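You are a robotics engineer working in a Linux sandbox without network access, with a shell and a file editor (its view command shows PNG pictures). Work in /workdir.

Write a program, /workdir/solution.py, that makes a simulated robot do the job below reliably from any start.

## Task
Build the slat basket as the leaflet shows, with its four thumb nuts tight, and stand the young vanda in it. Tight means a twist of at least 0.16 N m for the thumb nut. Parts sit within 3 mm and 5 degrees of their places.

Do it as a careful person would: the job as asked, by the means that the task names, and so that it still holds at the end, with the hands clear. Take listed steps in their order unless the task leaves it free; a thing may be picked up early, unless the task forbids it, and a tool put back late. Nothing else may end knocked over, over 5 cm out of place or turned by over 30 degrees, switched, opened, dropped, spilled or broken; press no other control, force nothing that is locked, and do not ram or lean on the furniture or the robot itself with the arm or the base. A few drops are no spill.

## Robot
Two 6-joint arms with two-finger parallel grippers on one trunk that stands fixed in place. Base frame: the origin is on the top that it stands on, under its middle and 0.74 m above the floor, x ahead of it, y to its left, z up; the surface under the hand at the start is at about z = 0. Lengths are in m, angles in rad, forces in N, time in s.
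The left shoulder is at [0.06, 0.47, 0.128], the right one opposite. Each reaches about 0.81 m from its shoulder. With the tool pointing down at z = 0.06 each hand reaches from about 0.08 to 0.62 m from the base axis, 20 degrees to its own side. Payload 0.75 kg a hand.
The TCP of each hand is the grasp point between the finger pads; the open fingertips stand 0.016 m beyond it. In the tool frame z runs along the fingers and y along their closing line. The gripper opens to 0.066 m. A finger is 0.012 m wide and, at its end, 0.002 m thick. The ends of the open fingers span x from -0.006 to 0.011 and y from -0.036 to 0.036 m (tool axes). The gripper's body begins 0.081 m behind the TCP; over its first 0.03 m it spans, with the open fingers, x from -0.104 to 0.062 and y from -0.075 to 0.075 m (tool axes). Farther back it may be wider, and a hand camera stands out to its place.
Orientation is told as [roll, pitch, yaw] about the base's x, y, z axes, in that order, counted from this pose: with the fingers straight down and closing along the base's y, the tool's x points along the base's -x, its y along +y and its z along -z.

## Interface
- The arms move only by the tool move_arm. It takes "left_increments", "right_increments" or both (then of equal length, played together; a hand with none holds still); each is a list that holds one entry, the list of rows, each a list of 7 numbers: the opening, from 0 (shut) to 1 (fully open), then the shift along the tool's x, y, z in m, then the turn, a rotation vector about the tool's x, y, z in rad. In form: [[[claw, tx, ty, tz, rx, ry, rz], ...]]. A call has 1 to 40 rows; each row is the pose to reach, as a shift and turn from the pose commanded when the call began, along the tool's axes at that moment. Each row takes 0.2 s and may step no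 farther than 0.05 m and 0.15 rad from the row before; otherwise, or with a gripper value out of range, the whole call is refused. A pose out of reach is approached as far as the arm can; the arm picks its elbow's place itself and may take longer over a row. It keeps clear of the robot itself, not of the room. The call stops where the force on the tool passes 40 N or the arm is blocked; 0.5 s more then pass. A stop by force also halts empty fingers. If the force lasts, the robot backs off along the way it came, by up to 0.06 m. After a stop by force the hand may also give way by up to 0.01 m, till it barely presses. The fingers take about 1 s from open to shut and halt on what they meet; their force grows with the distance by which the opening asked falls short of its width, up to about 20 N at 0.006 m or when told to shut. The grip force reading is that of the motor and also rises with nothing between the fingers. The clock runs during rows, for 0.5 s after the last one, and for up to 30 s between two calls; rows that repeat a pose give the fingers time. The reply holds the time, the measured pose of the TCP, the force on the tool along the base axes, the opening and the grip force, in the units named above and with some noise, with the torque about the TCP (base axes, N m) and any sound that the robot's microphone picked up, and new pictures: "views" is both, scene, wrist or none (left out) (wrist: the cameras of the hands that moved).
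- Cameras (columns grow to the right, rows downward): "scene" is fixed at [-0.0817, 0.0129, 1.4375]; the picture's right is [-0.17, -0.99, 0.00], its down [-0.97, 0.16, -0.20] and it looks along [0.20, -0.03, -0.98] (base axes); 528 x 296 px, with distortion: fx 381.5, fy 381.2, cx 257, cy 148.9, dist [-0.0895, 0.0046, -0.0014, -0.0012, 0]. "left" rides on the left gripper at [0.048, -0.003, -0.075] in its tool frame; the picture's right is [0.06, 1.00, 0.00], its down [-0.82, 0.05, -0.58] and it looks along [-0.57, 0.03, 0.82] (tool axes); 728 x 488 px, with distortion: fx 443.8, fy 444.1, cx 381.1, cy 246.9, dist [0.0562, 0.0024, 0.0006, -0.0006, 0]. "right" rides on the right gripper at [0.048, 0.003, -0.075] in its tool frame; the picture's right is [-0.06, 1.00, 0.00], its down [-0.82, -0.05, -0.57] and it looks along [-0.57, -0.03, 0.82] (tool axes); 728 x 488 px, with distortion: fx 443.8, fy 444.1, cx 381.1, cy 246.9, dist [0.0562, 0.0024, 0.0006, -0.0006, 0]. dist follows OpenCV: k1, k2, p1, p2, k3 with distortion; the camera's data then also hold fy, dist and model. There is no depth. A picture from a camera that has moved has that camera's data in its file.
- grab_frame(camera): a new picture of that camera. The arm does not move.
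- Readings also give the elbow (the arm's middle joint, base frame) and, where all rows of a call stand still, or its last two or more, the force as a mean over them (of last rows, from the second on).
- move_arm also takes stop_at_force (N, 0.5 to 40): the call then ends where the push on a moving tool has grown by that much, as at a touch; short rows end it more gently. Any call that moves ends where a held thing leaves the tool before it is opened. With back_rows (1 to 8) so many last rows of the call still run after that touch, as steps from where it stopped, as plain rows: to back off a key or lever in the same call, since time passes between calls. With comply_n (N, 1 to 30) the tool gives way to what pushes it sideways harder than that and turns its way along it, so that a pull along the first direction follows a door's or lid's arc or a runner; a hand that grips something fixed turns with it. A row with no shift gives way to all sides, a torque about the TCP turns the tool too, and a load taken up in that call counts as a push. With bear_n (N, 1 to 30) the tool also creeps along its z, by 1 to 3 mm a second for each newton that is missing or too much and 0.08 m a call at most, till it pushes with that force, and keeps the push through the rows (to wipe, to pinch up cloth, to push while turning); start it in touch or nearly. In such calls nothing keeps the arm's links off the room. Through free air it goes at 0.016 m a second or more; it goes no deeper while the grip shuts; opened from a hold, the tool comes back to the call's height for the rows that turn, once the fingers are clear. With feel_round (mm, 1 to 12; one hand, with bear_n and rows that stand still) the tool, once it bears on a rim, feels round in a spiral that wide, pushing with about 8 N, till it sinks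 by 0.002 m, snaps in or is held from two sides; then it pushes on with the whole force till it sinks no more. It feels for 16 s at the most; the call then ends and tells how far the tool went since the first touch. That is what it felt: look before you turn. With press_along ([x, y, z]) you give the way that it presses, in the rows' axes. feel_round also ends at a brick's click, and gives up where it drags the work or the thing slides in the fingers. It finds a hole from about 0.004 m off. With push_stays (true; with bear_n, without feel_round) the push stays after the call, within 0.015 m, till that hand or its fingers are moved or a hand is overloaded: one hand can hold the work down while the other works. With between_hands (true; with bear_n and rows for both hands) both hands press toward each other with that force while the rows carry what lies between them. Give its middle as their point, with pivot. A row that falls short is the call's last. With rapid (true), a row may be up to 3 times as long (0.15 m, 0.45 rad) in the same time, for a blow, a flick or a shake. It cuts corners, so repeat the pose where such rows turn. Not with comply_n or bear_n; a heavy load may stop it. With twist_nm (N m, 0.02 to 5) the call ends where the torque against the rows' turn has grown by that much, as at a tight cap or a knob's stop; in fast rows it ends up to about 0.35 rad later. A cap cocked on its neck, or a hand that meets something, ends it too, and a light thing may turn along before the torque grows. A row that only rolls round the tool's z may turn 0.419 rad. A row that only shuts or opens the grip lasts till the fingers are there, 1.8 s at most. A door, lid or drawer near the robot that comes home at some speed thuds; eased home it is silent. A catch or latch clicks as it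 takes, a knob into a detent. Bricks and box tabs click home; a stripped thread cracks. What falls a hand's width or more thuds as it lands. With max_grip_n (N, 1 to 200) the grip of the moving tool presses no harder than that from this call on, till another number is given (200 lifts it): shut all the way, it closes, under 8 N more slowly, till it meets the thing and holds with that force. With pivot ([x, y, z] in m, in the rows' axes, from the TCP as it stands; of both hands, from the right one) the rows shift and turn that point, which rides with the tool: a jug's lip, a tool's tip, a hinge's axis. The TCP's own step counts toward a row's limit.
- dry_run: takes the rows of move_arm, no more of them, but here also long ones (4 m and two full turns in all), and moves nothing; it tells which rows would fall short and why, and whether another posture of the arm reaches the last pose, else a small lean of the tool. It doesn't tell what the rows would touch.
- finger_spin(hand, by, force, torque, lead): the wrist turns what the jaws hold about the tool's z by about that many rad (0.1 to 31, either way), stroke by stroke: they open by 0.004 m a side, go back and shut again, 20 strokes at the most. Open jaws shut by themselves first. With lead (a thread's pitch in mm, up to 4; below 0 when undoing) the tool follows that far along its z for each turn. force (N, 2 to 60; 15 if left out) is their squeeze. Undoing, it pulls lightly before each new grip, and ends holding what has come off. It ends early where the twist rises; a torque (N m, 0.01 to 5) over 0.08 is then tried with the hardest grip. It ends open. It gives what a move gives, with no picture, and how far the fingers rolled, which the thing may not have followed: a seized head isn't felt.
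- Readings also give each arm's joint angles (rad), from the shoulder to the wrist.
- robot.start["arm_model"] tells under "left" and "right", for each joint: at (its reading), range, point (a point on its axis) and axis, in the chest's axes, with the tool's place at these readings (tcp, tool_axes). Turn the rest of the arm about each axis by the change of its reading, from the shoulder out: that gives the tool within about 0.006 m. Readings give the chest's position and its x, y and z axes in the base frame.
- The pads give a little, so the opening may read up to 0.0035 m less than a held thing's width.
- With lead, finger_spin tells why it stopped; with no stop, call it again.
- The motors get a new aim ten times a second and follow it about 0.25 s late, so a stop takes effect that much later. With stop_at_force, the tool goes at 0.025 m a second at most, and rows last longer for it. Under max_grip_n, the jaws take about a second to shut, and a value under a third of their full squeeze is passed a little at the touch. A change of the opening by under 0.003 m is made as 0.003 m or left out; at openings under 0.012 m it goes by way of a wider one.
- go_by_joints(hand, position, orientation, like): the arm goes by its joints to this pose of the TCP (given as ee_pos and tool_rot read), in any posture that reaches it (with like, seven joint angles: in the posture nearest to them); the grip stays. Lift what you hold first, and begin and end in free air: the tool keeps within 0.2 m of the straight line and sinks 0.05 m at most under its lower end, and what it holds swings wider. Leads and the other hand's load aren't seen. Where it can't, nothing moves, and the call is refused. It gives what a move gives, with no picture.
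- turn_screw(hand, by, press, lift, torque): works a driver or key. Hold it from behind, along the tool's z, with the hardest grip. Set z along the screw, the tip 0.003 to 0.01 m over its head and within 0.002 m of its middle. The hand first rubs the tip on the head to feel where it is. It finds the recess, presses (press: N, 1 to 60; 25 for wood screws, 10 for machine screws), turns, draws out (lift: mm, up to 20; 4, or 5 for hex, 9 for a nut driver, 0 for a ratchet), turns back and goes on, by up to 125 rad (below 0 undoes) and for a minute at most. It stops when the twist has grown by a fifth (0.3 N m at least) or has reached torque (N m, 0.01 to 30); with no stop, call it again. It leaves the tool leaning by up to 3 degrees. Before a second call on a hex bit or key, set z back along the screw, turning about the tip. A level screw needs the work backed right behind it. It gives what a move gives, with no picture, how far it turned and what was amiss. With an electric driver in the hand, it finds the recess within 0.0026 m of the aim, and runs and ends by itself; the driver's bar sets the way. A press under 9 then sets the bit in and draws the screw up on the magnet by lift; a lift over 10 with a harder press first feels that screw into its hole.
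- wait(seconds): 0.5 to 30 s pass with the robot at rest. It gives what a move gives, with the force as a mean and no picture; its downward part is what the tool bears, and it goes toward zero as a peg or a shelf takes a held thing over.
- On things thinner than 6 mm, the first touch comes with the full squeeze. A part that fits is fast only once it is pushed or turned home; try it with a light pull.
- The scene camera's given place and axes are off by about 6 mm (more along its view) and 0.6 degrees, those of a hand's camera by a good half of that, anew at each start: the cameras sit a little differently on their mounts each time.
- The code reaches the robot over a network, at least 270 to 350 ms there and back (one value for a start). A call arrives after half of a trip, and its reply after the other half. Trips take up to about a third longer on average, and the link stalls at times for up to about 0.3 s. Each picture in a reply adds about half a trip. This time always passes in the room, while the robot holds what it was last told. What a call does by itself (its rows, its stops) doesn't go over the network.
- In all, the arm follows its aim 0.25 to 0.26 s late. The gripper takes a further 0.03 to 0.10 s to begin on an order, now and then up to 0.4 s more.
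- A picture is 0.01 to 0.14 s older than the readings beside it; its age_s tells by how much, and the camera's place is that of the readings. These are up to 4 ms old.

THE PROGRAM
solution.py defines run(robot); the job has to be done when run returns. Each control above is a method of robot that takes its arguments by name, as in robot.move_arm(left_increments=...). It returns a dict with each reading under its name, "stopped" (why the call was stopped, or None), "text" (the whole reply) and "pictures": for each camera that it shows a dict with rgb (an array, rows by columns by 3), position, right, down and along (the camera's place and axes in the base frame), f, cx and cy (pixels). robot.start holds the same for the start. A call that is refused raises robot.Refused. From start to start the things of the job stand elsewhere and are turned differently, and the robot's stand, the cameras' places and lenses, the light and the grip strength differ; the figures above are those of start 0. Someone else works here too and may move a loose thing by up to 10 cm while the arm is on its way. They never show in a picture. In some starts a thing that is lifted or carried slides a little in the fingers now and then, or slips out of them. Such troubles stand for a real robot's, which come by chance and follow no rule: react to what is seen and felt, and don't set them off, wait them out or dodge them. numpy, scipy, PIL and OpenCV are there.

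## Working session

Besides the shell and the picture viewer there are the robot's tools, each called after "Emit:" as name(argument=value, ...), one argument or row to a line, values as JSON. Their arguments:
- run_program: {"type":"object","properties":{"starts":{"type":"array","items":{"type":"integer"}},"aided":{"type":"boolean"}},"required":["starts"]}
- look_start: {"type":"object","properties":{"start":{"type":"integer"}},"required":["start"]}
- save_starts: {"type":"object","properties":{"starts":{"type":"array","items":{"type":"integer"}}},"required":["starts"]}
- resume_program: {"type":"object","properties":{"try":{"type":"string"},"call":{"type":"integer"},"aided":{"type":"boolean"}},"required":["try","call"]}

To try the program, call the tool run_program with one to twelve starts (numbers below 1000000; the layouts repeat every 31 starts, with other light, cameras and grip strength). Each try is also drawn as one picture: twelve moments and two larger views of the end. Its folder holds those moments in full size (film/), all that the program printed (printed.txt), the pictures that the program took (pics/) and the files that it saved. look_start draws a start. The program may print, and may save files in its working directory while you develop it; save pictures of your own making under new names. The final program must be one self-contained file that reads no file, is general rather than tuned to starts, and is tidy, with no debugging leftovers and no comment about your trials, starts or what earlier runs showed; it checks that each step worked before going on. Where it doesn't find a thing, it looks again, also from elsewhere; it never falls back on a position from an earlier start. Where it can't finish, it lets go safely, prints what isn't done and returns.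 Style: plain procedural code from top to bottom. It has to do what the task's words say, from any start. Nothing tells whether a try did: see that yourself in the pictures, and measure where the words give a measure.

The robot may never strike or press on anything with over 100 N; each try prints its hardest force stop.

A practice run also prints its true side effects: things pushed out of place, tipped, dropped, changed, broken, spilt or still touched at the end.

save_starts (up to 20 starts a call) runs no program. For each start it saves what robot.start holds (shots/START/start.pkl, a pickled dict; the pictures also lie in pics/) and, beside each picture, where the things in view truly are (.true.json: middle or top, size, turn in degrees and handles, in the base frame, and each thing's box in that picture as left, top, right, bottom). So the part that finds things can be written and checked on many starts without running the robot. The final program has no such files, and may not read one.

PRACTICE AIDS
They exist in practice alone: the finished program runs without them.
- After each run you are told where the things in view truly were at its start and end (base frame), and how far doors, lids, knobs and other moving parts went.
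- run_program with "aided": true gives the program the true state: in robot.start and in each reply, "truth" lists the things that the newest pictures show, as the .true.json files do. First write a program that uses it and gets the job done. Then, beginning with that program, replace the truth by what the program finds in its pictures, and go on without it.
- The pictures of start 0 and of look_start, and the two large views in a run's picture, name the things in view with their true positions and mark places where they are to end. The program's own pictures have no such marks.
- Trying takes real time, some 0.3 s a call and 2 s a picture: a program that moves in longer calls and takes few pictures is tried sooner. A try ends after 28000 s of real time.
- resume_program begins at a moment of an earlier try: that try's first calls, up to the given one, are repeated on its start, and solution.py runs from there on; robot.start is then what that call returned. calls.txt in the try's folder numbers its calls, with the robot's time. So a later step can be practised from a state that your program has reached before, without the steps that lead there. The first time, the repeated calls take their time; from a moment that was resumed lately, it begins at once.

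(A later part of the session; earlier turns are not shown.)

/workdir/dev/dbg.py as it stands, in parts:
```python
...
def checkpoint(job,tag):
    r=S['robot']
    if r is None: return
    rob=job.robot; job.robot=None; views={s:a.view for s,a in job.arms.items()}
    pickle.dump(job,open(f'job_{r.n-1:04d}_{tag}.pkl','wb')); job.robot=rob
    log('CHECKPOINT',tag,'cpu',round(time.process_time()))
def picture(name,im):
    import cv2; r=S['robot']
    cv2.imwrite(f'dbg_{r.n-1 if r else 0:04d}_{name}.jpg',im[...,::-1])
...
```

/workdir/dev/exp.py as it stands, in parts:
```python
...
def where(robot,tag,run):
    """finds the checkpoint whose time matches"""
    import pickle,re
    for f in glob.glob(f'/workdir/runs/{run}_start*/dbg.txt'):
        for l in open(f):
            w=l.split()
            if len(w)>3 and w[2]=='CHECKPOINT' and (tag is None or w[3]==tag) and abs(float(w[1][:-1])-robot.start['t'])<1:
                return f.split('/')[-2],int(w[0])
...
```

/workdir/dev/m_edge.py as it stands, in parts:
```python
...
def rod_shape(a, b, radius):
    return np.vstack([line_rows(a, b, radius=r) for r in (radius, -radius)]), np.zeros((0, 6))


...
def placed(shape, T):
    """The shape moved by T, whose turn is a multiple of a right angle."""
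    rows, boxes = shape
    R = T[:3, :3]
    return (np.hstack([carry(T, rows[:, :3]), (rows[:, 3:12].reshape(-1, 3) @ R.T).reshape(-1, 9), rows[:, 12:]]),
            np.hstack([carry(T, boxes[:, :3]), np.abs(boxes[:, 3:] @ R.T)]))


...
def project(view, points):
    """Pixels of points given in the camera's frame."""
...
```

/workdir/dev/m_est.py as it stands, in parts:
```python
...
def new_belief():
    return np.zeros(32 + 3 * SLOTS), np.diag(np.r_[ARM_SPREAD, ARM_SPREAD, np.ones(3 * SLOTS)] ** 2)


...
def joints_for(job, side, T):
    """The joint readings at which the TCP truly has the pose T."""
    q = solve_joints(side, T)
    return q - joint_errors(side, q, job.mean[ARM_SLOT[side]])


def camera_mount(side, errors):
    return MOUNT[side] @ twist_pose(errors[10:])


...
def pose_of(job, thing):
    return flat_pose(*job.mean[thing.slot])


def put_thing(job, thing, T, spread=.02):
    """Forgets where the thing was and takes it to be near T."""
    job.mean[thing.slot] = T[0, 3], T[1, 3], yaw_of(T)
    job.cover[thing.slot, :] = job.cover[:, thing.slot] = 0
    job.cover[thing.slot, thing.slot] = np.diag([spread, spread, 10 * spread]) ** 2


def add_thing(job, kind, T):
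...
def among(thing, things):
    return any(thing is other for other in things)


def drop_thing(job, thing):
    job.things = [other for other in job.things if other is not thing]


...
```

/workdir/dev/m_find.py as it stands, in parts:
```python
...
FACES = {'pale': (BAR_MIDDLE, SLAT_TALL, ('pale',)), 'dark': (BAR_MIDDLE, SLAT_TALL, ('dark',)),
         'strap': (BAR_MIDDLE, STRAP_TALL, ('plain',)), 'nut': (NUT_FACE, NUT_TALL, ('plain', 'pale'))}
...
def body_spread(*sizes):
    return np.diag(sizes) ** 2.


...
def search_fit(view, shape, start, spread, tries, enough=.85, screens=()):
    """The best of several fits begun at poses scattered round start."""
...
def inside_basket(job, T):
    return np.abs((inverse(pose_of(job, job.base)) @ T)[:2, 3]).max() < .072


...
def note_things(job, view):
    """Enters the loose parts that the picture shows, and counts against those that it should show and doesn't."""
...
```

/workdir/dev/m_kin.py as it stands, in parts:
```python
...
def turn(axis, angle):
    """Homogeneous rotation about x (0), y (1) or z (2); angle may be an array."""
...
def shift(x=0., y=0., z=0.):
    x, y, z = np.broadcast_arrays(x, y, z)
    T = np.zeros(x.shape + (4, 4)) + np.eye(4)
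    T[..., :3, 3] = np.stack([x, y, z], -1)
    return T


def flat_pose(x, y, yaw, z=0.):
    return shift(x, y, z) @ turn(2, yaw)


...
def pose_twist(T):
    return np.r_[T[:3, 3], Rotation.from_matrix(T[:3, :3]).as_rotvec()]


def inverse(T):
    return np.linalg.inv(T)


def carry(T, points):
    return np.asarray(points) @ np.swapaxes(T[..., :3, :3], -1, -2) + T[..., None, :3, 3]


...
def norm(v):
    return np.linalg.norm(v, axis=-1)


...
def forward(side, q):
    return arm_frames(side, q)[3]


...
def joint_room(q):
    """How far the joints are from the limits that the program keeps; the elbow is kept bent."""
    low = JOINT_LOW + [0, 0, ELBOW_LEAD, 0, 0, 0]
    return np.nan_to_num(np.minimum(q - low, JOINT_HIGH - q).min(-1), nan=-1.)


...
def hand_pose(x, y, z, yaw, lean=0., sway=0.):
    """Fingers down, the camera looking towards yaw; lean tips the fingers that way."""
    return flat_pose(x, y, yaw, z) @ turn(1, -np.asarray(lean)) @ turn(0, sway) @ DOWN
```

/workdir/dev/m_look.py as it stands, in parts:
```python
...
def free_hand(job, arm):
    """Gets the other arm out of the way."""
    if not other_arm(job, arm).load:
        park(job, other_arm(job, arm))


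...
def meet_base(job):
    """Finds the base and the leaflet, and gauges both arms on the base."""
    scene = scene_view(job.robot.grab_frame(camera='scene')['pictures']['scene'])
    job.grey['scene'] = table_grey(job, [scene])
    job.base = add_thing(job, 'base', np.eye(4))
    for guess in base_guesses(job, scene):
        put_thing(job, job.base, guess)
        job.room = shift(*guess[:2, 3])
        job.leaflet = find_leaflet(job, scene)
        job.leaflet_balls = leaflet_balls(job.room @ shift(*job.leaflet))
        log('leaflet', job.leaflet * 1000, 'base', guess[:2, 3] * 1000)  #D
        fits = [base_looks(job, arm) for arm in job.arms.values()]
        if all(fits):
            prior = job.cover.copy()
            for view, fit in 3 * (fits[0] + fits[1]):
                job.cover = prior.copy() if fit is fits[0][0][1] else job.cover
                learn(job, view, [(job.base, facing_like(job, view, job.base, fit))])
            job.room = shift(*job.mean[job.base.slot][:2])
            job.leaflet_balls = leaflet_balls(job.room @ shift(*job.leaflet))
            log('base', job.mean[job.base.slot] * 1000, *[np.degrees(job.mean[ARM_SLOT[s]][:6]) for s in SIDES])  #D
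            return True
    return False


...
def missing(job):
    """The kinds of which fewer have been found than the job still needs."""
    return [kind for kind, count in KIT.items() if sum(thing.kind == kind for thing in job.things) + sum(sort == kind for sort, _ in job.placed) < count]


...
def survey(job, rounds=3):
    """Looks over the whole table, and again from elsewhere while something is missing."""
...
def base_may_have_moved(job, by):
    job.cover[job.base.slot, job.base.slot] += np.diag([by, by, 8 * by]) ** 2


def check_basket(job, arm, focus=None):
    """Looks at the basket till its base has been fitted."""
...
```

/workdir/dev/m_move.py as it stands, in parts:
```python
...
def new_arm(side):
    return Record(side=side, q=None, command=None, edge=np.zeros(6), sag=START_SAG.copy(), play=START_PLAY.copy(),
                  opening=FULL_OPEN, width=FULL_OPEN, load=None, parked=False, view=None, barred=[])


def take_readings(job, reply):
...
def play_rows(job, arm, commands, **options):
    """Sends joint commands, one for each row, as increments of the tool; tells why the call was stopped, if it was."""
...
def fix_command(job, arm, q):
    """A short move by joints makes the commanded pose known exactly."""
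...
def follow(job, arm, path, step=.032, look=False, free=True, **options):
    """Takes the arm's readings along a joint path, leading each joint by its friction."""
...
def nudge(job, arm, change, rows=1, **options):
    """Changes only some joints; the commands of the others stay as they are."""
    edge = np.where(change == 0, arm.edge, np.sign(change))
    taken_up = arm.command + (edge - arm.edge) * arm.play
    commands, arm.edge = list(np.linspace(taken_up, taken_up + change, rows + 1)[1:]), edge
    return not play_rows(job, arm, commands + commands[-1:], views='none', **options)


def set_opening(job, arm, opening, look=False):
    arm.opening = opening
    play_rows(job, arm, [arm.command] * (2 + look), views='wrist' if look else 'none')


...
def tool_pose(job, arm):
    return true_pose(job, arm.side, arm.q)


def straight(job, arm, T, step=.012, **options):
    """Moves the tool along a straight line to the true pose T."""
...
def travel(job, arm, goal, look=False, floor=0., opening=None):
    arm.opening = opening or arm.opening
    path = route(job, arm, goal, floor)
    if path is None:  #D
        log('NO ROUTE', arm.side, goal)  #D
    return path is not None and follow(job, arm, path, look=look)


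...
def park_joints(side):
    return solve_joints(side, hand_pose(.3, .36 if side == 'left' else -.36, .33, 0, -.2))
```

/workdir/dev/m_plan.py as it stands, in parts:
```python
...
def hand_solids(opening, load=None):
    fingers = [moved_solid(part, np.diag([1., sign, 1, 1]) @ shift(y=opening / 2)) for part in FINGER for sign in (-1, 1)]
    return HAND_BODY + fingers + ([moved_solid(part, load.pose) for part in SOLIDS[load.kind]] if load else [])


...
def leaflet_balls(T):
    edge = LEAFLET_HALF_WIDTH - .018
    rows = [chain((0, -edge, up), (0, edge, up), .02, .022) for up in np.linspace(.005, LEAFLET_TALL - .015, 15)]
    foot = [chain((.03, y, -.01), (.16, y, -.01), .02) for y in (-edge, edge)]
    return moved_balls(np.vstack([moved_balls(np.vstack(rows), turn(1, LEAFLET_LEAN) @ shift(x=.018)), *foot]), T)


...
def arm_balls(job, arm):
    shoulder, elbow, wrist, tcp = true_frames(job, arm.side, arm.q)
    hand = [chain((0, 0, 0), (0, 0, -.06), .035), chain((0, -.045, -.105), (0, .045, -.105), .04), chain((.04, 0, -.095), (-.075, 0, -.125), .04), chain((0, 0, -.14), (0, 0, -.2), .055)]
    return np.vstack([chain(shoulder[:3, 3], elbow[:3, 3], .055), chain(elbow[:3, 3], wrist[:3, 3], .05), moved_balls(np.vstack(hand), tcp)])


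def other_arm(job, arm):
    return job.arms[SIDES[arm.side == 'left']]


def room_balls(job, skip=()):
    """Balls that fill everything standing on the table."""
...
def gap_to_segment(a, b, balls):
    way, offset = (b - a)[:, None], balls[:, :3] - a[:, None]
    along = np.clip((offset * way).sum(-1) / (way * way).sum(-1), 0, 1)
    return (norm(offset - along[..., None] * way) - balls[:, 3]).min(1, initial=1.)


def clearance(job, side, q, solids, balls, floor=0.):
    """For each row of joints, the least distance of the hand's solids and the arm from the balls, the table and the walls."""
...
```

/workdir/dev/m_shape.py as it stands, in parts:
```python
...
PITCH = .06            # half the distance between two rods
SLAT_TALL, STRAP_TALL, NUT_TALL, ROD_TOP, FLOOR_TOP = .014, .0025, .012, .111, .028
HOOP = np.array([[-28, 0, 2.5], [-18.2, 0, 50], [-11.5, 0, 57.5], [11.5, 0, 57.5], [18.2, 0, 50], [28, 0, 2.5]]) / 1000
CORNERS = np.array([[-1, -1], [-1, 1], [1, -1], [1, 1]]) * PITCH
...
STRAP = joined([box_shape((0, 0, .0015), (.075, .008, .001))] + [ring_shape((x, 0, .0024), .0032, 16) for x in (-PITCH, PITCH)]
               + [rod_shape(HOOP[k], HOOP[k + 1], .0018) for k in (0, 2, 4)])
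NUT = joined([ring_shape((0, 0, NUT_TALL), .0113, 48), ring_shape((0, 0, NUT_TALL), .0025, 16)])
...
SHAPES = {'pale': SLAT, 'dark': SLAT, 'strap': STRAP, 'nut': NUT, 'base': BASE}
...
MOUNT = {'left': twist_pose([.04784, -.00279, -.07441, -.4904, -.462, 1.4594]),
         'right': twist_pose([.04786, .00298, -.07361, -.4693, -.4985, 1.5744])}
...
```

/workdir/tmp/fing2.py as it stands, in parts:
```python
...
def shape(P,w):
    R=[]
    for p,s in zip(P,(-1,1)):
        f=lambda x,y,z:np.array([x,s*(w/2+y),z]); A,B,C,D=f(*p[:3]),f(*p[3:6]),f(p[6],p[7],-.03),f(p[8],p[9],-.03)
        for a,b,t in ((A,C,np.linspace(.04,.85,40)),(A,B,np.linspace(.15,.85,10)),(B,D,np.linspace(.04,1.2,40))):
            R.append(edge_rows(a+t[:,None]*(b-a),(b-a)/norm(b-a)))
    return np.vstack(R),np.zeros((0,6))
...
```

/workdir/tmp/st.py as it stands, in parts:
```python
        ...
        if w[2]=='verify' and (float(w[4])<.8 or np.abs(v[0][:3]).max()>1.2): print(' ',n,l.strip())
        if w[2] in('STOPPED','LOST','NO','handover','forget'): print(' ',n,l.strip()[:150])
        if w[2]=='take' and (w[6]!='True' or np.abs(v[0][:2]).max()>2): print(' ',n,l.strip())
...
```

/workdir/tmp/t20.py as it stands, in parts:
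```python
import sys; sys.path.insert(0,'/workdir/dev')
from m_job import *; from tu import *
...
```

```bash
cd /workdir; cp -r dev tmp/dev_c5a; cat > dev/m_part.py <<'E'
from m_look import *

# ---------------------------------------------------------------- grips and what they cost

GRIP_WIDTH = {'pale': .016, 'dark': .016, 'strap': .016, 'nut': .0225, 'vanda': .013}
SPARE_OPENING = .013
HOLES = np.array([[-PITCH, 0, 0], [PITCH, 0, 0]])
HOVER = .045
STROKE = .88           # how far the hand can roll to either side of a strap without meeting the hoop


def tip_height(lean):
    """The height of the TCP at which the leaning fingers just reach the table."""
    return FINGERTIP * np.cos(lean) + np.maximum(.0085 * np.sin(lean), -.002 * np.sin(lean))


def grips_for(kind, seating=True):
    """TCP poses in the part's frame, the camera looking along it, and what each costs; not all of them will do for seating it."""
    leans = np.array([0, -.1, .1, -.2, .2, -.3, .3, -.42, .45, -.55, .6])
    if kind == 'vanda':
        z, lean = (a.ravel() for a in np.meshgrid([.135, .12], 1.6 * leans))
        return hand_pose(0., 0., z, 0., lean), 3 * np.abs(lean) + 20 * (.135 - z)
    if kind == 'nut':
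        lean = leans[:1 if seating else None]
        return hand_pose(0., 0., .0025 + tip_height(lean), 0., lean), 3 * np.abs(lean)
    offset, lean = (a.ravel() for a in np.meshgrid([.024, .034, .01, -.01, -.03, .046, -.048], leans - .05))
    grips = hand_pose(-offset, 0., .003 * (kind != 'strap') + tip_height(lean), 0., lean)
    cost = 3 * np.abs(lean + .05) + np.tile([0, .6, 1, 1.2, 2, 2, 3], len(leans))
    if not seating:
        swayed = [shift(z=.002) @ grips[::2] @ shift(z=FINGERTIP) @ turn(0, sway) @ shift(z=-FINGERTIP) for sway in (-.16, .16) if kind != 'strap']
        return np.vstack([grips, *swayed]), np.concatenate([cost] + [cost[::2] + 2] * len(swayed))
    holes = carry(inverse(grips @ MOUNT['left']), HOLES + [0, 0, FACES[kind][1]])
    shown = (np.abs(holes[..., 1]) < .5 * holes[..., 2]) & [True, kind != 'strap']
    keep = shown.any(1) & (np.abs(offset) < .04)
    return grips[keep], (cost + ~shown @ [.8, .4])[keep]


def turns_of(kind):
    """The turns about the vertical that leave the part looking the same."""
    return turn(2, np.linspace(0, 2 * np.pi, 16 if kind == 'nut' else 2, endpoint=False))


def both_ways(T):
    return T @ turn(2, [0, np.pi])


def hover_height(kind):
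    return .09 if kind == 'vanda' else HOVER


def strain(job, arm, poses, lifts, opening, skip=(), gap=.002, more_balls=np.zeros((0, 4))):
    """What it costs to have the tool at each pose and at these heights over it; inf where it can't."""
    q = joints_for(job, arm.side, shift(z=np.array(lifts))[:, None] @ poses)
    room = joint_room(q).min(0)
    cost, able = np.full(len(poses), np.inf), room > .06
    for barred in arm.barred:
        able &= np.abs(q - barred).max(-1).min(0) > .25
    if able.any():
        balls = np.vstack([room_balls(job, skip), more_balls])
        gaps = clearance(job, arm.side, q[:, able].reshape(-1, 6), hand_solids(opening), balls, -.01).reshape(len(lifts), -1).min(0)
        cost[able] = np.where(gaps > gap, 4 * np.maximum(.35 - room[able], 0) + 100 * np.maximum(.008 - gaps, 0), np.inf)
    return cost


def taking_costs(job, arm, T, kind, grips, skip=()):
    """Costs of the grips on a part at T, for each of its turns."""
    poses, lifts = (T @ turns_of(kind))[:, None] @ grips, np.linspace(0, hover_height(kind), 3)
    return strain(job, arm, poses.reshape(-1, 4, 4), lifts, GRIP_WIDTH[kind] + SPARE_OPENING, skip).reshape(poses.shape[:2])


def seating_costs(job, arm, seat, kind, grips):
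    """Costs of the grips for bringing a part to its seat, for either way round, and how far short of the seat it is let go."""
    ways, opening = pose_of(job, job.base) @ both_ways(seat), GRIP_WIDTH[kind] + .008
    if kind == 'nut':
        costs = [strain(job, arm, way @ turn(2, [-STROKE, 0, STROKE]) @ grips, (0, .026), opening, [job.base]).max() for way in ways]
        return (costs + (np.sign(seat[0, 3]) == [1, -1]))[:, None], np.zeros((2, 1))
    top = (.1 if kind == 'vanda' else ROD_TOP + .02) - seat[2, 3]
    drops = np.array([0, .004, .008, .012] if seat[2, 3] < .05 and kind != 'vanda' else [0])
    costs = np.array([[strain(job, arm, way @ grips, np.linspace(drop, top, 5), opening, gap=.003 * (kind != 'strap')) + 100 * drop for way in ways] for drop in drops])
    return costs.min(0), drops[costs.argmin(0)]


def plan_part(job, kind, seat):
    """The cheapest way to bring a part of this kind to its seat with one arm."""
    grips, extra = grips_for(kind)
    plans = []
    for arm in job.arms.values():
        seating, drops = seating_costs(job, arm, seat, kind, grips)
        nearer = norm(SHOULDER[arm.side] - job.room[:3, 3]) < norm(SHOULDER[other_arm(job, arm).side] - job.room[:3, 3])
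        for thing in [thing for thing in job.things if thing.kind == kind and np.isfinite(seating).any()]:
            cost = taking_costs(job, arm, pose_of(job, thing), kind, grips, [thing])[:, None] + seating + extra
            end, way, k = np.unravel_index(np.argmin(cost), cost.shape)
            handy = norm(SHOULDER[other_arm(job, arm).side] - pose_of(job, thing)[:3, 3]) < .56
            plans.append(Record(cost=cost[end, way, k] + .5 * nearer + .5 * handy + thing.tries, arm=arm, thing=thing, end=turns_of(kind)[end],
                                grip=grips[k], seat=both_ways(seat)[way], drop=drops[way, k]))
    return min([plan for plan in plans if np.isfinite(plan.cost)], key=lambda plan: plan.cost, default=None)


def plan_handover(job, kind, seat):
    """A part, the arm that can take it and a free place for it from where the other arm can bring it to its seat."""
    (grips, extra), (loose, more), turns = grips_for(kind), grips_for(kind, False), turns_of(kind)
    for second in sorted(job.arms.values(), key=lambda arm: norm(SHOULDER[arm.side] - job.room[:3, 3])):
        first, seating = other_arm(job, second), seating_costs(job, second, seat, kind, grips)[0].min(0) + extra
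        things = [thing for thing in job.things if thing.kind == kind]
        taking = np.array([taking_costs(job, first, pose_of(job, thing), kind, loose, [thing]) + more + thing.tries for thing in things])
        plans = []
        for spot in free_spots(job, kind) if np.isfinite(seating).any() and np.isfinite(taking).any() else []:
            onward = (taking_costs(job, second, spot, kind, grips) + seating).min()
            cost = taking[:, :, None] + taking_costs(job, first, spot, kind, loose) + onward
            n, end, way, k = np.unravel_index(np.argmin(cost), cost.shape)
            if np.isfinite(cost.min()):
                plans.append(Record(cost=cost.min(), arm=first, thing=things[n], end=turns[end], grip=loose[k], spot=spot @ turns[way]))
            if len(plans) > 10:
                break
        if plans:
            return min(plans, key=lambda plan: plan.cost)
    return None


def free_spots(job, kind):
    """Free places on the table that both arms reach, roomiest first."""
    x, y, yaw = (a.ravel() for a in np.mgrid[.07:.42:.02, -.16:.17:.02, 0:np.pi:np.pi / (1 if kind == 'nut' else 8)])
    poses, balls = flat_pose(x, y, yaw), room_balls(job)
    balls = balls[(balls[:, 2] < .03) & (np.abs(balls[:, 1]) < .3)]
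    ends = carry(poses, HOLES * (.01 if kind == 'nut' else 1.15))
    gap = gap_to_segment(ends[:, 0], ends[:, 1], balls) - (.03 if kind == 'vanda' else .01)
    reach = np.max([np.hypot(x - at[0], y - at[1]) for at in SHOULDER.values()], 0)
    score = np.minimum(gap, .03) - .3 * np.maximum(reach - .52, 0) + job.dice.uniform(0, .004, len(x))
    return [poses[k] for k in np.argsort(-score) if gap[k] > .012 and not inside_basket(job, poses[k])][:80]


# ---------------------------------------------------------------- taking a part and putting it down

def take(job, arm, thing, end, grip):
    """Grips the part and lifts it; end turns the part's frame to the one that grip is given in."""
    free_hand(job, arm)
    thing.tries += 1
    was, hover = pose_of(job, thing), hover_height(thing.kind)
    if not travel(job, arm, joints_for(job, arm.side, shift(z=hover) @ was @ end @ grip), True, opening=FULL_OPEN):
        return False
    found = note_things(job, arm.view)
    log('take', arm.side, thing.kind, thing.name, among(thing, found), pose_twist(inverse(was) @ pose_of(job, thing))[[0, 1, 5]] * 1000)  #D
    if not among(thing, found):
        drop_thing(job, thing)
        return False
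    T = pose_of(job, thing) @ end @ grip
    arm.opening = GRIP_WIDTH[thing.kind] + SPARE_OPENING
    if not np.isfinite(strain(job, arm, T[None], (0, hover / 2), arm.opening, [thing], 0.)[0]) or not lower_to(job, arm, shift(z=-.002 * (thing.kind == 'strap')) @ T):
        straight(job, arm, shift(z=hover) @ T)
        return False
    set_opening(job, arm, 0.)
    arm.load = Record(kind=thing.kind, pose=inverse(tool_pose(job, arm)) @ pose_of(job, thing) @ end)
    arm.load.pose[1, 3] = 0
    log('gripped', arm.width * 1000)  #D
    drop_thing(job, thing)
    if abs(arm.width + .001 - GRIP_WIDTH[thing.kind]) > .003:
        let_go(job, arm)
        return False
    straight(job, arm, shift(z=HOVER) @ tool_pose(job, arm), look=True)
    return check_load(job, arm)


def lower_to(job, arm, T):
    """Comes down to T in three goes, so that the last starts close above it."""
    for lift in (.022, .008, 0):
        if not straight(job, arm, shift(z=lift) @ T, .012 if lift > .01 else .005, free=lift > 0):
            return False
    log('lowered', (tool_pose(job, arm) - T)[:3, 3] * 1000)  #D
    return True


def let_go(job, arm, lift=HOVER):
    set_opening(job, arm, min(arm.width + .01, FULL_OPEN))
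    arm.load = None
    straight(job, arm, shift(z=lift) @ tool_pose(job, arm), .02)


def check_load(job, arm):
    """Measures how the held part sits in the fingers, from the hand's latest picture."""
    mount, load = camera_mount(arm.side, job.mean[ARM_SLOT[arm.side]]), arm.load
    if arm.width < GRIP_WIDTH[load.kind] - .0036:
        log('LOST', arm.width * 1000)  #D
        arm.load = None
        return False
    spread = body_spread(.002, .001, .002, .004, .004, .004) if load.kind == 'nut' else body_spread(.003, .001, .002, .02, .04, .015)
    fit = search_fit(arm.view, SHAPES[load.kind], inverse(mount) @ load.pose, spread, 14, .88)
    log('held', *(fit and (fit.count, fit.support, pose_twist(inverse(load.pose) @ mount @ fit.T) * 1000, np.sqrt(np.diag(fit.spread))[[0, 4]] * 1000) or ()))  #D
    fit and picture('held', overlay(arm.view, fit))  #D
    if not fit or fit.support < .6:
        return False
    load.pose = mount @ fit.T
    return True


def overlay(view, fit):  #D
    im, px = view.rgb.copy(), project(view, carry(fit.T, fit.points))  #D
    for p, m in zip(px, fit.matched):  #D
        cv2.circle(im, (int(p[0] * 16), int(p[1] * 16)), 20, (0, 255, 255) if m else (255, 0, 255), -1, cv2.LINE_AA, 4)  #D
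    return im  #D


def put_down(job, arm, spot):
    kind, T = arm.load.kind, spot @ inverse(arm.load.pose)
    if not travel(job, arm, joints_for(job, arm.side, shift(z=.04) @ T), True) or not check_load(job, arm):
        return False
    lower_to(job, arm, spot @ inverse(arm.load.pose))
    let_go(job, arm)
    add_thing(job, kind, spot).seen = 2
    return True


def fetch(job, kind, seat):
    """Gets a part of this kind into a hand that can bring it to its seat; gives the plan for that."""
    for _ in range(6):
        if kind in missing(job):
            survey(job)
        plan = plan_part(job, kind, seat)
        if plan:
            log('PLAN', kind, len(job.placed), plan.arm.side, plan.thing.name, plan.cost, 'grip', plan.grip[:3, 3] * 1000, 'lean', plan.grip[0, 2], 'drop', plan.drop * 1000)  #D
            if take(job, plan.arm, plan.thing, plan.end, plan.grip):
                return plan
        else:
            plan = plan_handover(job, kind, seat)
            log('handover', plan and (plan.arm.side, plan.thing.name, plan.cost, plan.spot[:2, 3] * 1000))  #D
            if plan is None:
                return None
            if take(job, plan.arm, plan.thing, plan.end, plan.grip):
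                put_down(job, plan.arm, plan.spot)
        if plan.arm.load:
            return None
    return None
E
python3 - <<'E'
s=open('/workdir/tmp/dev_c5a/m_part.py').read()
t=s[s.index('# ---------------------------------------------------------------- threading'):]
open('/workdir/dev/m_rods.py','w').write('from m_part import *\n\n'+t)
def sub(f,a,b):
    s=open(f).read(); assert s.count(a)==1,(f,a); open(f,'w').write(s.replace(a,b))
sub('/workdir/dev/m_shape.py',"""               + [rod_shape(HOOP[k], HOOP[k + 1], .0018) for k in (0, 2, 4)])""","""               + [rod_shape(HOOP[k], HOOP[k + 1], .0018) for k in (0, 2, 4)] + [(np.zeros((0, 13)), np.array([[0, 0, .056, .017, .0018, .003]]))])""")
E
cat > dev/m_nut.py <<'E'
from m_rods import *

# ---------------------------------------------------------------- bringing the basket within reach of upright hands

STACK_TOP = 7 * SLAT_TALL - .001
NUT_SEATS = [shift(x, y, STACK_TOP + STRAP_TALL) for x, y in CORNERS]


def handy_shift(job):
    """The short slide of the basket that best lets an upright hand reach each rod."""
    x, y = (a.ravel() for a in np.mgrid[-.04:.041:.005, -.04:.041:.005])
    slides = shift(x, y)[np.hypot(x, y) < .042]
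    bases = slides @ pose_of(job, job.base)
    tools = bases[:, None, None] @ shift(z=.026) @ np.array([both_ways(seat) for seat in NUT_SEATS]) @ grips_for('nut')[0]
    room = np.max([joint_room(joints_for(job, side, tools)).max(2) for side in SIDES], 0).min(1)
    others, own = room_balls(job, [job.base]), BALLS['base'][::2]
    gap = np.array([(norm(carry(T, own[:, :3])[:, None] - others[:, :3]) - others[:, 3]).min() for T in bases])
    length = norm(slides[:, :2, 3])
    return slides[np.argmax(np.where((gap > .016) | (length < .001), np.minimum(room, .22) - 2 * length - .03 * (length > .001), -9))]


def slide_basket(job):
    """Draws the basket along by one of its top slats, if a rod is out of reach."""
    slide, (grips, extra), plans = handy_shift(job), grips_for('pale'), []
    log('slide', slide[:2, 3] * 1000)  #D
    if norm(slide[:2, 3]) < .001:
        return True
    for arm in job.arms.values():
        for way in np.vstack([both_ways(seat) for _, seat in job.placed[-2:]]):
            poses = pose_of(job, job.base) @ way @ grips
            cost = strain(job, arm, poses, (0, HOVER), .029) + strain(job, arm, slide @ poses, (0, HOVER), .029, [job.base]) + extra
            plans.append((cost.min(), arm, way @ grips[np.argmin(cost)]))
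    cost, arm, grip = min(plans, key=lambda plan: plan[0])
    if not np.isfinite(cost) or not check_basket(job, arm):
        return False
    if not travel(job, arm, joints_for(job, arm.side, shift(z=HOVER) @ pose_of(job, job.base) @ grip), opening=.029):
        return False
    if lower_to(job, arm, pose_of(job, job.base) @ grip):
        set_opening(job, arm, 0.)
        before = tool_pose(job, arm)
        if arm.width > .012:
            straight(job, arm, slide @ before, .004, free=False)
            put_thing(job, job.base, shift(*(tool_pose(job, arm) - before)[:2, 3]) @ pose_of(job, job.base), .002)
    let_go(job, arm)
    return check_basket(job, arm)


# ---------------------------------------------------------------- holding the basket still with the other hand

PRESS_SPOTS = np.array([(x, y, STACK_TOP - SLAT_TALL) for x in (-PITCH, PITCH) for y in (-.025, 0, .025)]
                       + [(x, y, STACK_TOP + STRAP_TALL) for x in (-.041, .041) for y in (-PITCH, PITCH)])
SHUT_TIP = np.array([[x, y, FINGERTIP] for x in (-.0014, .0085) for y in (-.002, .002)])
STIFFNESS = np.array([200, 200, 200, 15, 15, 10])


def plan_press(job, arm, turner, seat):
    """A pose in the base's frame with the shut fingertips on the basket, far from the nut and clear of the hand that turns it."""
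    count, base = 1500, pose_of(job, job.base)
    lever = norm(PRESS_SPOTS[:, :2] - seat[:2, 3])
    spot = job.dice.choice(np.flatnonzero(lever > .085), count)
    poses = hand_pose(0., 0., 0., *job.dice.uniform([-np.pi, -.9, -.8], [np.pi, .9, .8], (count, 3)).T)
    tips = carry(poses, SHUT_TIP)
    poses[:, :3, 3] = PRESS_SPOTS[spot] - tips[np.arange(count), tips[..., 2].argmin(1)]
    swept = np.vstack([arm_balls(job, Record(side=turner.side, q=turner.q + [0, 0, 0, 0, 0, roll])) for roll in (-STROKE, 0, STROKE)])
    q = joints_for(job, arm.side, base @ poses)
    cost = strain(job, arm, base @ poses, (.006, .03), 0., more_balls=swept) + 2 * np.arccos(-poses[:, 2, 2]) - 10 * lever[spot]
    able = np.isfinite(cost)
    if not able.any():
        return None
    cost[able] += 100 * np.maximum(.035 - clearance(job, arm.side, q[able], hand_solids(0.), swept), 0)
    k = np.argmin(cost)  #D
    log('press plan', arm.side, cost[k], able.sum(), 'spot', PRESS_SPOTS[spot[k]] * 1000, 'axis', poses[k, :3, 2], 'gap', clearance(job, arm.side, q[k], hand_solids(0.), swept) * 1000)  #D
    return poses[np.argmin(cost)]


def press_basket(job, arm, turner, seat, force):
    """Sets the shut fingertips on the basket and bears straight down."""
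    spot = plan_press(job, arm, turner, seat)
    if spot is None:
        return False
    T = pose_of(job, job.base) @ spot
    if not travel(job, arm, joints_for(job, arm.side, shift(z=.03) @ T), opening=.0001) or not lower_to(job, arm, shift(z=-.001) @ T):
        return False
    tip = shift(z=FINGERTIP)
    lever = np.array([(forward(arm.side, arm.q + d) @ tip - forward(arm.side, arm.q) @ tip)[2, 3] for d in np.eye(6) * 1e-4]) * 1e4
    before, f0, c0 = arm.q, arm.force, arm.command  #D
    nudge(job, arm, -force * lever / STIFFNESS, 4)
    log('pressed', 'lever', lever * 1000, 'cmd', (arm.command - c0) * 1000, 'got', (arm.q - before) * 1000, 'F', f0, arm.force, 'tip', (forward(arm.side, arm.q) @ tip - forward(arm.side, before) @ tip)[:3, 3] * 1000)  #D
    return True


def stop_pressing(job, arm):
    straight(job, arm, shift(z=.04) @ tool_pose(job, arm), .008)


# ---------------------------------------------------------------- screwing a nut on

NUT_OPEN, NUT_SHUT = .028, .015
SEATED_TWIST, TIGHT_TWIST = .08, .24


def roll(job, arm, q6, step=.4, **options):
    """Turns the last joint alone to q6; tells why the call was stopped, if it was."""
    change = q6 - arm.command[5]
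    commands = [arm.command + [0, 0, 0, 0, 0, change * share] for share in np.linspace(0, 1, int(abs(change) / step) + 2)]
    return play_rows(job, arm, commands, views='none', **options)


def stroke(job, arm, middle, twist, step=.4):
    """Lets go of the nut, rolls back, grips it again and turns it on; tells whether the twist was reached."""
    arm.opening = NUT_OPEN
    roll(job, arm, middle - STROKE)
    arm.opening = NUT_SHUT
    stopped = roll(job, arm, middle + STROKE, step, twist_nm=twist)
    log('stroke', arm.q[5] - middle, 'w', arm.width * 1000, 'M', arm.moment[2] * 100, 'at', (inverse(pose_of(job, job.base)) @ tool_pose(job, arm))[:3, 3] * 1000, 'F', arm.force)  #D
    return bool(stopped)


def start_nut(job, arm, seat):
    """Lowers the held nut over the rod's tip."""
    for _ in range(4):
        if not hover_over(job, arm, seat):
            return False
        aim(job, arm, seat, .0005)
        sink_to(job, arm, ROD_TOP - .008)
        if not check_load(job, arm):
            return False
        log('engage', (load_height(job, arm) - ROD_TOP) * 1000, aim_errors(job, arm, seat, arm.q)[0] * 1000, arm.force)  #D
        if load_height(job, arm) < ROD_TOP - .003:
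            return True
        straight(job, arm, shift(z=.02) @ tool_pose(job, arm))
    return False


def screw_on(job, arm, seat):
    if not start_nut(job, arm, seat):
        return False
    holder, middle = other_arm(job, arm), arm.q[5]
    arm.load = None
    pressing = press_basket(job, holder, arm, seat, 8.)
    picture('press', job.robot.grab_frame(camera='scene')['pictures']['scene']['rgb'])  #D
    tight = pressing and any(stroke(job, arm, middle, SEATED_TWIST) for _ in range(45)) and any(stroke(job, arm, middle, TIGHT_TWIST, .06) for _ in range(3))
    HOOK[0](job, arm, middle)  #D
    arm.opening = NUT_OPEN
    roll(job, arm, middle)
    straight(job, arm, shift(z=HOVER) @ tool_pose(job, arm))
    stop_pressing(job, holder)
    base_may_have_moved(job, .003)
    return tight


HOOK = [lambda *a: None]  #D
E
cat > dev/m_job.py <<'E'
from m_nut import *

# ---------------------------------------------------------------- the job

LAYERS = ('dark', 'pale', 'pale', 'dark', 'pale', 'pale', 'strap')


def layer_seats(layer):
    """The two seats of a layer in the base's frame; the layers cross each other."""
    return [turn(2, np.pi / 2 * (layer % 2 == 0 and LAYERS[layer] != 'strap')) @ shift(0, y, min(SLAT_TALL * (layer + 1), STACK_TOP)) for y in (-PITCH, PITCH)]


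STEPS = [(kind, seat) for layer, kind in enumerate(LAYERS) for seat in layer_seats(layer)] + [('nut', seat) for seat in NUT_SEATS]


def begin(robot):
    job = Record(robot=robot, arms={side: new_arm(side) for side in SIDES}, things=[], names=0, placed=[], grey={}, surveyed=False,
                 dice=np.random.default_rng(1))
    job.mean, job.cover = new_belief()
    take_readings(job, robot.start)
    for arm in job.arms.values():
        arm.command = arm.q + arm.sag
        follow(job, arm, [arm.q + [0, -.17, 0, 0, .17, 0], park_joints(arm.side) + [0, -.03, 0, 0, .03, 0]], free=False, look=True)
        fix_command(job, arm, park_joints(arm.side))
        arm.parked = True
    job.open_view = {side: arm.view for side, arm in job.arms.items()}
    return job


def set_part(job, kind, seat):
    for _ in range(6):
        plan = fetch(job, kind, seat)
        if plan is None:
            return False
        if screw_on(job, plan.arm, plan.seat) if kind == 'nut' else thread_on(job, plan.arm, plan.seat, plan.drop):
            job.placed.append((kind, seat))
            return seated(job, plan.arm, kind, seat)
        if plan.arm.load:
            return False
    return False


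def build(job):
    while len(job.placed) < len(STEPS):
        checkpoint(job, f'p{len(job.placed)}')  #D
        if len(job.placed) >= STOP[0]:  #D
            return  #D
        if len(job.placed) == 12:
            slide_basket(job)
        if not set_part(job, *STEPS[len(job.placed)]):
            print('Not done: part', len(job.placed) + 1)
            return
    checkpoint(job, f'p{len(job.placed)}')  #D


STOP = [99]  #D


def run(robot):
    job = begin(robot)
    if meet_base(job):
        survey(job)
        build(job)
E
cat > tmp/t21.py <<'E'
# mock: slide, nut plans and press plans for base positions
import sys; sys.path.insert(0,'/workdir/dev')
from m_job import *; from tu import *
import m_nut
job=pickle.load(open('/workdir/runs/011_start7/job_0292_p12.pkl','rb'))
for a in job.arms.values(): a.barred=[]
job.things=[job.base]
job.mean[:32]=0
for y0 in np.arange(-.13,.18,.03):
    put_thing(job,job.base,flat_pose(.358,y0,0)); job.room=shift(.358,y0); job.leaflet_balls=leaflet_balls(job.room@shift(.193)); job.placed=STEPS[:12]
    t=time.time(); S=handy_shift(job); put_thing(job,job.base,S@pose_of(job,job.base)); job.placed=STEPS[:14]
    print('y0',round(y0*1000),'slide',S[:2,3]*1000,round(time.time()-t,1))
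    for seat in NUT_SEATS:
        g=grips_for('nut')[0]; c={s:seating_costs(job,a,seat,'nut',g)[0].ravel() for s,a in job.arms.items()}
        for s,a in job.arms.items():
          for w in (0,1):
            if np.isfinite(c[s][w]) and c[s][w]==c[s].min():
                a.q=joints_for(job,s,pose_of(job,job.base)@both_ways(seat)[w]@g[0]); print('  ',seat[:2,3]*1000,s[0],w,c[s],end=' ')
                if plan_press(job,other_arm(job,a),a,seat) is None: print('NONE')
    g,e=grips_for('vanda'); print('   vanda',[np.min(seating_costs(job,a,shift(z=.028),'vanda',g)[0]+e).round(1) for a in job.arms.values()])
E
python3 tmp/t21.py
```

```text
y0 -130 slide [0. 0.] 0.2
   [-60. -60.] r 0 [ 0. inf] press plan left 0.24 31 spot [41.  60.  99.5] axis [-0.05 -0.66 -0.75] gap [40.]
   [-60.  60.] r 0 [ 0. inf] press plan left 3.13 1 spot [41.  60.  99.5] axis [-0.4  -0.73 -0.55] gap [22.62]
   [ 60. -60.] r 0 [ 1. inf] press plan left -0.24 124 spot [-41.   60.   99.5] axis [ 0.38 -0.27 -0.88] gap [40.]
   [60. 60.] r 0 [ 1. inf] press plan left 0.45 73 spot [-60.  25.  83.] axis [ 0.58 -0.24 -0.77] gap [39.54]
   vanda [np.float64(inf), np.float64(0.0)]
y0 -100 slide [-10.  -5.] 0.1
   [-60. -60.] r 0 [ 0. inf] press plan left 0.26 41 spot [41.  60.  99.5] axis [-0.15 -0.65 -0.74] gap [40.]
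   [-60.  60.] r 0 [ 0. inf] press plan left 2.27 2 spot [41.  60.  99.5] axis [-0.4  -0.77 -0.49] gap [27.69]
   [ 60. -60.] r 0 [ 1. inf] press plan left -0.31 192 spot [-60.  25.  83.] axis [ 0.37 -0.23 -0.9 ] gap [36.39]
   [60. 60.] r 0 [1.45  inf] press plan left -0.09 110 spot [-60. -25.  83.] axis [ 0.48 -0.28 -0.83] gap [40.]
   vanda [np.float64(inf), np.float64(0.0)]
y0 -70 slide [-15. -30.] 0.1
   [-60. -60.] r 0 [ 0. inf] press plan left 0.12 39 spot [41.  60.  99.5] axis [-0.3  -0.55 -0.78] gap [40.]
   [-60.  60.] l 0 [0.91 2.05] press plan right -0.16 104 spot [ 41.  -60.   99.5] axis [-0.2   0.47 -0.86] gap [40.]
   [-60.  60.] r 0 [ 0. inf] NONE
   [ 60. -60.] r 0 [ 1. inf] press plan left -0.62 173 spot [-41.   60.   99.5] axis [ 0.12 -0.26 -0.96] gap [36.7]
   [60. 60.] r 0 [1.49  inf] press plan left 0.06 70 spot [-60.   0.  83.] axis [ 0.44 -0.37 -0.82] gap [35.22]
   vanda [np.float64(inf), np.float64(0.0)]
y0 -40 slide [-15.  20.] 0.1
   [-60. -60.] r 0 [ 0. inf] press plan left -0.07 74 spot [60. 25. 83.] axis [-0.19 -0.46 -0.87] gap [40.]
   [-60.  60.] l 0 [ 0. inf] press plan right -0.24 80 spot [ 41.  -60.   99.5] axis [-0.36  0.32 -0.88] gap [37.37]
   [-60.  60.] r 0 [0.91 2.05] press plan left 1.88 8 spot [60.  0. 83.] axis [-0.45 -0.63 -0.63] gap [25.93]
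   [ 60. -60.] r 0 [ 1. inf] press plan left -0.52 241 spot [-60.  25.  83.] axis [ 0.35 -0.03 -0.93] gap [35.65]
   [60. 60.] l 0 [1.49  inf] press plan right -0.57 251 spot [-60. -25.  83.] axis [ 0.29 -0.03 -0.96] gap [34.71]
   vanda [np.float64(2.0), np.float64(1.0)]
y0 -10 slide [0. 0.] 0.1
   [-60. -60.] r 0 [ 0. inf] press plan left 0.01 75 spot [41.  60.  99.5] axis [-0.28 -0.51 -0.81] gap [40.]
   [-60.  60.] l 0 [ 0. inf] press plan right -0.01 77 spot [ 41.  -60.   99.5] axis [-0.3   0.47 -0.83] gap [40.]
   [ 60. -60.] r 0 [ 1. inf] press plan left -0.52 242 spot [-41.   60.   99.5] axis [ 0.22 -0.24 -0.94] gap [35.07]
   [60. 60.] l 0 [1.6 inf] press plan right -0.74 251 spot [-41.  -60.   99.5] axis [ 0.14  0.17 -0.98] gap [35.82]
   vanda [np.float64(2.0), np.float64(1.4)]
y0 20 slide [-10.  -5.] 0.2
   [-60. -60.] r 0 [ 0. inf] press plan left -0.23 93 spot [60. 25. 83.] axis [-0.26 -0.39 -0.88] gap [34.61]
   [-60.  60.] l 0 [ 0. inf] press plan right -0.21 74 spot [ 41.  -60.   99.5] axis [-0.08  0.48 -0.88] gap [37.49]
   [ 60. -60.] r 0 [1.45  inf] press plan left -0.44 274 spot [-60.  25.  83.] axis [ 0.32 -0.09 -0.94] gap [34.02]
   [60. 60.] l 0 [ 1. inf] press plan right -0.44 265 spot [-60. -25.  83.] axis [ 0.36  0.16 -0.92] gap [40.]
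   vanda [np.float64(1.3), np.float64(2.0)]
y0 50 slide [-15. -30.] 0.2
   [-60. -60.] l 0 [0.91 2.05] press plan right 1.72 3 spot [ 41.  -60.   99.5] axis [-0.59  0.5  -0.63] gap [29.97]
   [-60. -60.] r 0 [ 0. inf] press plan left -0.19 80 spot [41.  60.  99.5] axis [-0.24 -0.44 -0.87] gap [40.]
   [-60.  60.] l 0 [ 0. inf] press plan right 0.01 77 spot [ 41.  -60.   99.5] axis [-0.32  0.37 -0.87] gap [40.]
   [ 60. -60.] r 0 [1.49  inf] press plan left -0.58 251 spot [-60.  25.  83.] axis [ 0.3  -0.08 -0.95] gap [35.37]
   [60. 60.] l 0 [ 1. inf] press plan right -0.50 271 spot [-60. -25.  83.] axis [ 0.31  0.18 -0.93] gap [40.]
   vanda [np.float64(1.0), np.float64(2.0)]
y0 80 slide [-15.  20.] 0.2
   [-60. -60.] l 0 [ 0. inf] NONE
   [-60. -60.] r 0 [0.91 2.05] press plan left -0.12 119 spot [60. 25. 83.] axis [-0.4  -0.34 -0.85] gap [40.]
   [-60.  60.] l 0 [ 0. inf] press plan right -0.01 45 spot [ 41.  -60.   99.5] axis [-0.05  0.54 -0.84] gap [40.]
   [ 60. -60.] l 0 [1.49  inf] press plan right -0.19 89 spot [-60.  25.  83.] axis [ 0.38  0.34 -0.86] gap [35.67]
   [60. 60.] l 0 [ 1. inf] press plan right -0.40 167 spot [-60. -25.  83.] axis [ 0.1   0.38 -0.92] gap [40.]
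   vanda [np.float64(0.0), np.float64(inf)]
y0 110 slide [0. 0.] 0.2
   [-60. -60.] l 0 [ 0. inf] press plan right 3.50 1 spot [ 41.  -60.   99.5] axis [-0.44  0.66 -0.61] gap [18.81]
   [-60.  60.] l 0 [ 0. inf] press plan right 0.39 28 spot [ 41.  -60.   99.5] axis [ 0.07  0.62 -0.78] gap [32.78]
   [ 60. -60.] l 0 [1.6 inf] press plan right 0.06 96 spot [-60.  25.  83.] axis [ 0.54  0.29 -0.79] gap [40.]
   [60. 60.] l 0 [ 1. inf] press plan right -0.31 148 spot [-60. -25.  83.] axis [ 0.44  0.14 -0.89] gap [40.]
   vanda [np.float64(0.0), np.float64(inf)]
y0 140 slide [0. 0.] 0.2
   [-60. -60.] l 0 [ 0. inf] NONE
   [-60.  60.] l 0 [ 0. inf] press plan right 0.28 36 spot [ 41.  -60.   99.5] axis [-0.17  0.66 -0.73] gap [40.]
   [ 60. -60.] l 0 [ 1. inf] press plan right 0.28 67 spot [-60.  25.  83.] axis [ 0.51  0.47 -0.72] gap [40.]
   [60. 60.] l 0 [ 1. inf] press plan right -0.37 119 spot [-41.  -60.   99.5] axis [ 0.23  0.35 -0.91] gap [36.52]
   vanda [np.float64(0.0), np.float64(inf)]
y0 170 slide [0. 0.] 0.2
   [-60. -60.] l 0 [ 0. inf] NONE
   [-60.  60.] l 0 [ 0. inf] press plan right 0.28 34 spot [ 41.  -60.   99.5] axis [ 0.07  0.67 -0.74] gap [40.]
   [ 60. -60.] l 0 [ 1. inf] press plan right 0.52 33 spot [-60. -25.  83.] axis [ 0.45  0.4  -0.8 ] gap [36.3]
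   [60. 60.] l 0 [1.   1.01] press plan right -0.26 57 spot [-41.  -60.   99.5] axis [ 0.3   0.36 -0.88] gap [40.]
   vanda [np.float64(0.0), np.float64(inf)]
```

```bash
cd /workdir; python3 - <<'E'
def sub(f,a,b):
    s=open(f).read(); assert s.count(a)==1,(f,a); open(f,'w').write(s.replace(a,b))
f='dev/m_nut.py'
s=open(f).read()
a=s.index('def plan_press'); b=s.index('    T = pose_of(job, job.base) @ spot\n')
s=s[:a]+'''def plan_press(job, arm, turner, seat, span):
    """A pose in the base's frame with the shut fingertips on the basket, far from the nut and clear of the hand that rolls through span."""
    count, base = 4000, pose_of(job, job.base)
    spots = np.vstack([PRESS_SPOTS] + [place[:3, 3] + [0, 0, NUT_TALL] for kind, place in job.placed if kind == 'nut'])
    lever = norm(spots[:, :2] - seat[:2, 3])
    spot = job.dice.choice(np.flatnonzero(lever > .085), count)
    poses = hand_pose(0., 0., 0., *job.dice.uniform([-np.pi, -1, -.9], [np.pi, 1, .9], (count, 3)).T)
    tips = carry(poses, SHUT_TIP)
    poses[:, :3, 3] = spots[spot] - tips[np.arange(count), tips[..., 2].argmin(1)]
    swept = np.vstack([arm_balls(job, Record(side=turner.side, q=np.r_[turner.q[:5], q6])) for q6 in np.linspace(*span, 3)])
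    cost = strain(job, arm, base @ poses, (.006, .03), 0., more_balls=swept) + 2 * np.arccos(-poses[:, 2, 2]) - 10 * lever[spot]
    able = np.isfinite(cost)
    if not able.any():
        return np.inf, None
    gap = clearance(job, arm.side, joints_for(job, arm.side, base @ poses[able]), hand_solids(0.), swept)
    cost[able] += 100 * np.maximum(.035 - gap, 0)
    k = np.argmin(cost)  #D
    log('press plan', arm.side, cost[k], able.sum(), 'spot', spots[spot[k]] * 1000, 'axis', poses[k, :3, 2], 'gap', gap[np.argmin(cost[able])] * 1000)  #D
    return cost.min(), poses[np.argmin(cost)]


def plan_strokes(job, arm, seat):
    """The span of the last joint for the strokes and the other hand's pose; short strokes leave that hand more room."""
    plans = []
    for span, extra in (((-STROKE, STROKE), 0), ((-STROKE, .1), 1.5), ((-.1, STROKE), 1.5)):
        if not plans or plans[0][0] > 1:
            cost, spot = plan_press(job, other_arm(job, arm), arm, seat, arm.q[5] + np.array(span))
            plans.append((cost + extra, arm.q[5] + np.array(span), spot))
    return min(plans, key=lambda plan: plan[0])[1:]


def press_basket(job, arm, spot, force):
    """Sets the shut fingertips on the basket and bears straight down."""
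'''+s[b:]
s=s.replace("NUT_SEATS = [shift(x, y, STACK_TOP + STRAP_TALL) for x, y in CORNERS]","NUT_SEATS = [shift(x, y, STACK_TOP + STRAP_TALL) for x, y in CORNERS[::-1]]")
s=s.replace("def stroke(job, arm, middle,","def stroke(job, arm, span,").replace("middle - STROKE)","span[0])").replace("middle + STROKE, step","span[1], step").replace("arm.q[5] - middle","arm.q[5] - span[0]")
s=s.replace('''    holder, middle = other_arm(job, arm), arm.q[5]
    arm.load = None
    pressing = press_basket(job, holder, arm, seat, 8.)
''','''    holder, (span, spot) = other_arm(job, arm), plan_strokes(job, arm, seat)
    arm.load = None
    pressing = spot is not None and press_basket(job, holder, spot, 8.)
''').replace("stroke(job, arm, middle, SEATED_TWIST) for _ in range(45)","stroke(job, arm, span, SEATED_TWIST) for _ in range(int(75 / np.ptp(span)))").replace("stroke(job, arm, middle, TIGHT","stroke(job, arm, span, TIGHT").replace("HOOK[0](job, arm, middle)","HOOK[0](job, arm, span)").replace("roll(job, arm, middle)","roll(job, arm, span.mean())")
open(f,'w').write(s)
sub('tmp/t21.py',"if plan_press(job,other_arm(job,a),a,seat) is None: print('NONE')","print('    ->',(lambda r:(r[0]-a.q[5],r[1] is not None))(plan_strokes(job,a,seat)))\n        job.placed.append(('nut',seat))")
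sub('tmp/t21.py',"np.arange(-.13,.18,.03)","(.08,.11,.14,.175)")
E
python3 tmp/t21.py | cut -c1-150
```

```text
y0 80 slide [-15.  20.] 0.2
   [60. 60.] l 0 [ 1. inf] press plan right -0.48 505 spot [-60. -25.  83.] axis [ 0.32  0.1  -0.94] gap 34.64
    -> (array([-0.88,  0.88]), True)
   [ 60. -60.] l 0 [1.49  inf] press plan right -0.10 216 spot [-60.  25.  83.] axis [ 0.4   0.38 -0.83] gap 36.18
    -> (array([-0.88,  0.88]), True)
   [-60.  60.] l 0 [ 0. inf] press plan right -0.11 119 spot [ 60.  -60.  111.5] axis [-0.11  0.54 -0.83] gap 40.00
    -> (array([-0.88,  0.88]), True)
   [-60. -60.] l 0 [ 0. inf] press plan right 1.82 8 spot [ 60.  -60.  111.5] axis [-0.49  0.69 -0.53] gap 34.41
press plan right 2.52 10 spot [ 60.  -60.  111.5] axis [-0.36  0.75 -0.56] gap 21.59
press plan right 1.76 4 spot [ 60.  -60.  111.5] axis [-0.42  0.81 -0.4 ] gap 33.99
    -> (array([-0.88,  0.88]), True)
   [-60. -60.] r 0 [0.91 2.05] press plan left -0.27 345 spot [ 60.   60.  111.5] axis [-0.14 -0.43 -0.89] gap 34.20
    -> (array([-0.88,  0.88]), True)
   vanda [np.float64(0.0), np.float64(inf)]
y0 110 slide [0. 0.] 0.2
   [60. 60.] l 0 [ 1. inf] press plan right -0.46 433 spot [-60. -25.  83.] axis [ 0.26  0.22 -0.94] gap 36.39
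    -> (array([-0.88,  0.88]), True)
   [ 60. -60.] l 0 [1.6 inf] press plan right -0.07 202 spot [-60.  25.  83.] axis [ 0.41  0.35 -0.84] gap 35.45
    -> (array([-0.88,  0.88]), True)
   [-60.  60.] l 0 [ 0. inf] press plan right -0.20 132 spot [ 60.  -60.  111.5] axis [ 0.    0.5  -0.86] gap 36.52
    -> (array([-0.88,  0.88]), True)
   [-60. -60.] l 0 [ 0. inf] press plan right 2.06 4 spot [ 60.  -60.  111.5] axis [-0.32  0.82 -0.47] gap 28.99
press plan right 2.68 11 spot [ 60.  -60.  111.5] axis [-0.41  0.78 -0.47] gap 25.27
    -> (array([-0.88,  0.88]), True)
   vanda [np.float64(0.0), np.float64(inf)]
y0 140 slide [0. 0.] 0.2
   [60. 60.] l 0 [ 1. inf] press plan right -0.36 364 spot [-60. -25.  83.] axis [ 0.25  0.34 -0.91] gap 40.00
    -> (array([-0.88,  0.88]), True)
   [ 60. -60.] l 0 [ 1. inf] press plan right 0.18 165 spot [-60.  25.  83.] axis [ 0.47  0.45 -0.76] gap 40.00
    -> (array([-0.88,  0.88]), True)
   [-60.  60.] l 0 [ 0. inf] press plan right 0.11 108 spot [ 60.  -60.  111.5] axis [ 0.31  0.53 -0.79] gap 34.43
    -> (array([-0.88,  0.88]), True)
   [-60. -60.] l 0 [ 0. inf] press plan right 2.35 3 spot [ 60.  -60.  111.5] axis [-0.32  0.82 -0.47] gap 28.90
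press plan right 2.72 10 spot [ 60.  -60.  111.5] axis [-0.27  0.8  -0.53] gap 22.20
press plan right 3.12 2 spot [ 60.  -60.  111.5] axis [-0.25  0.84 -0.47] gap 18.67
    -> (array([-0.88,  0.88]), True)
   vanda [np.float64(0.0), np.float64(inf)]
y0 175 slide [0. 0.] 0.2
   [60. 60.] l 1 [1.   0.97] press plan right 0.05 218 spot [-41.  -60.   99.5] axis [ 0.41  0.44 -0.8 ] gap 40.00
    -> (array([-0.88,  0.88]), True)
   [ 60. -60.] l 0 [ 1. inf] press plan right 0.39 106 spot [-60.   0.  83.] axis [ 0.45  0.47 -0.76] gap 39.74
    -> (array([-0.88,  0.88]), True)
   [-60.  60.] l 0 [ 0. inf] press plan right 0.37 104 spot [ 41.  -60.   99.5] axis [-0.05  0.69 -0.72] gap 40.00
    -> (array([-0.88,  0.88]), True)
   [-60. -60.] l 0 [ 0. inf] press plan right 3.30 1 spot [ 60.  -60.  111.5] axis [-0.14  0.82 -0.55] gap 16.36
press plan right 3.25 2 spot [ 60.  -60.  111.5] axis [-0.19  0.8  -0.57] gap 18.16
    -> (array([-0.88,  0.88]), True)
   vanda [np.float64(0.0), np.float64(inf)]
```

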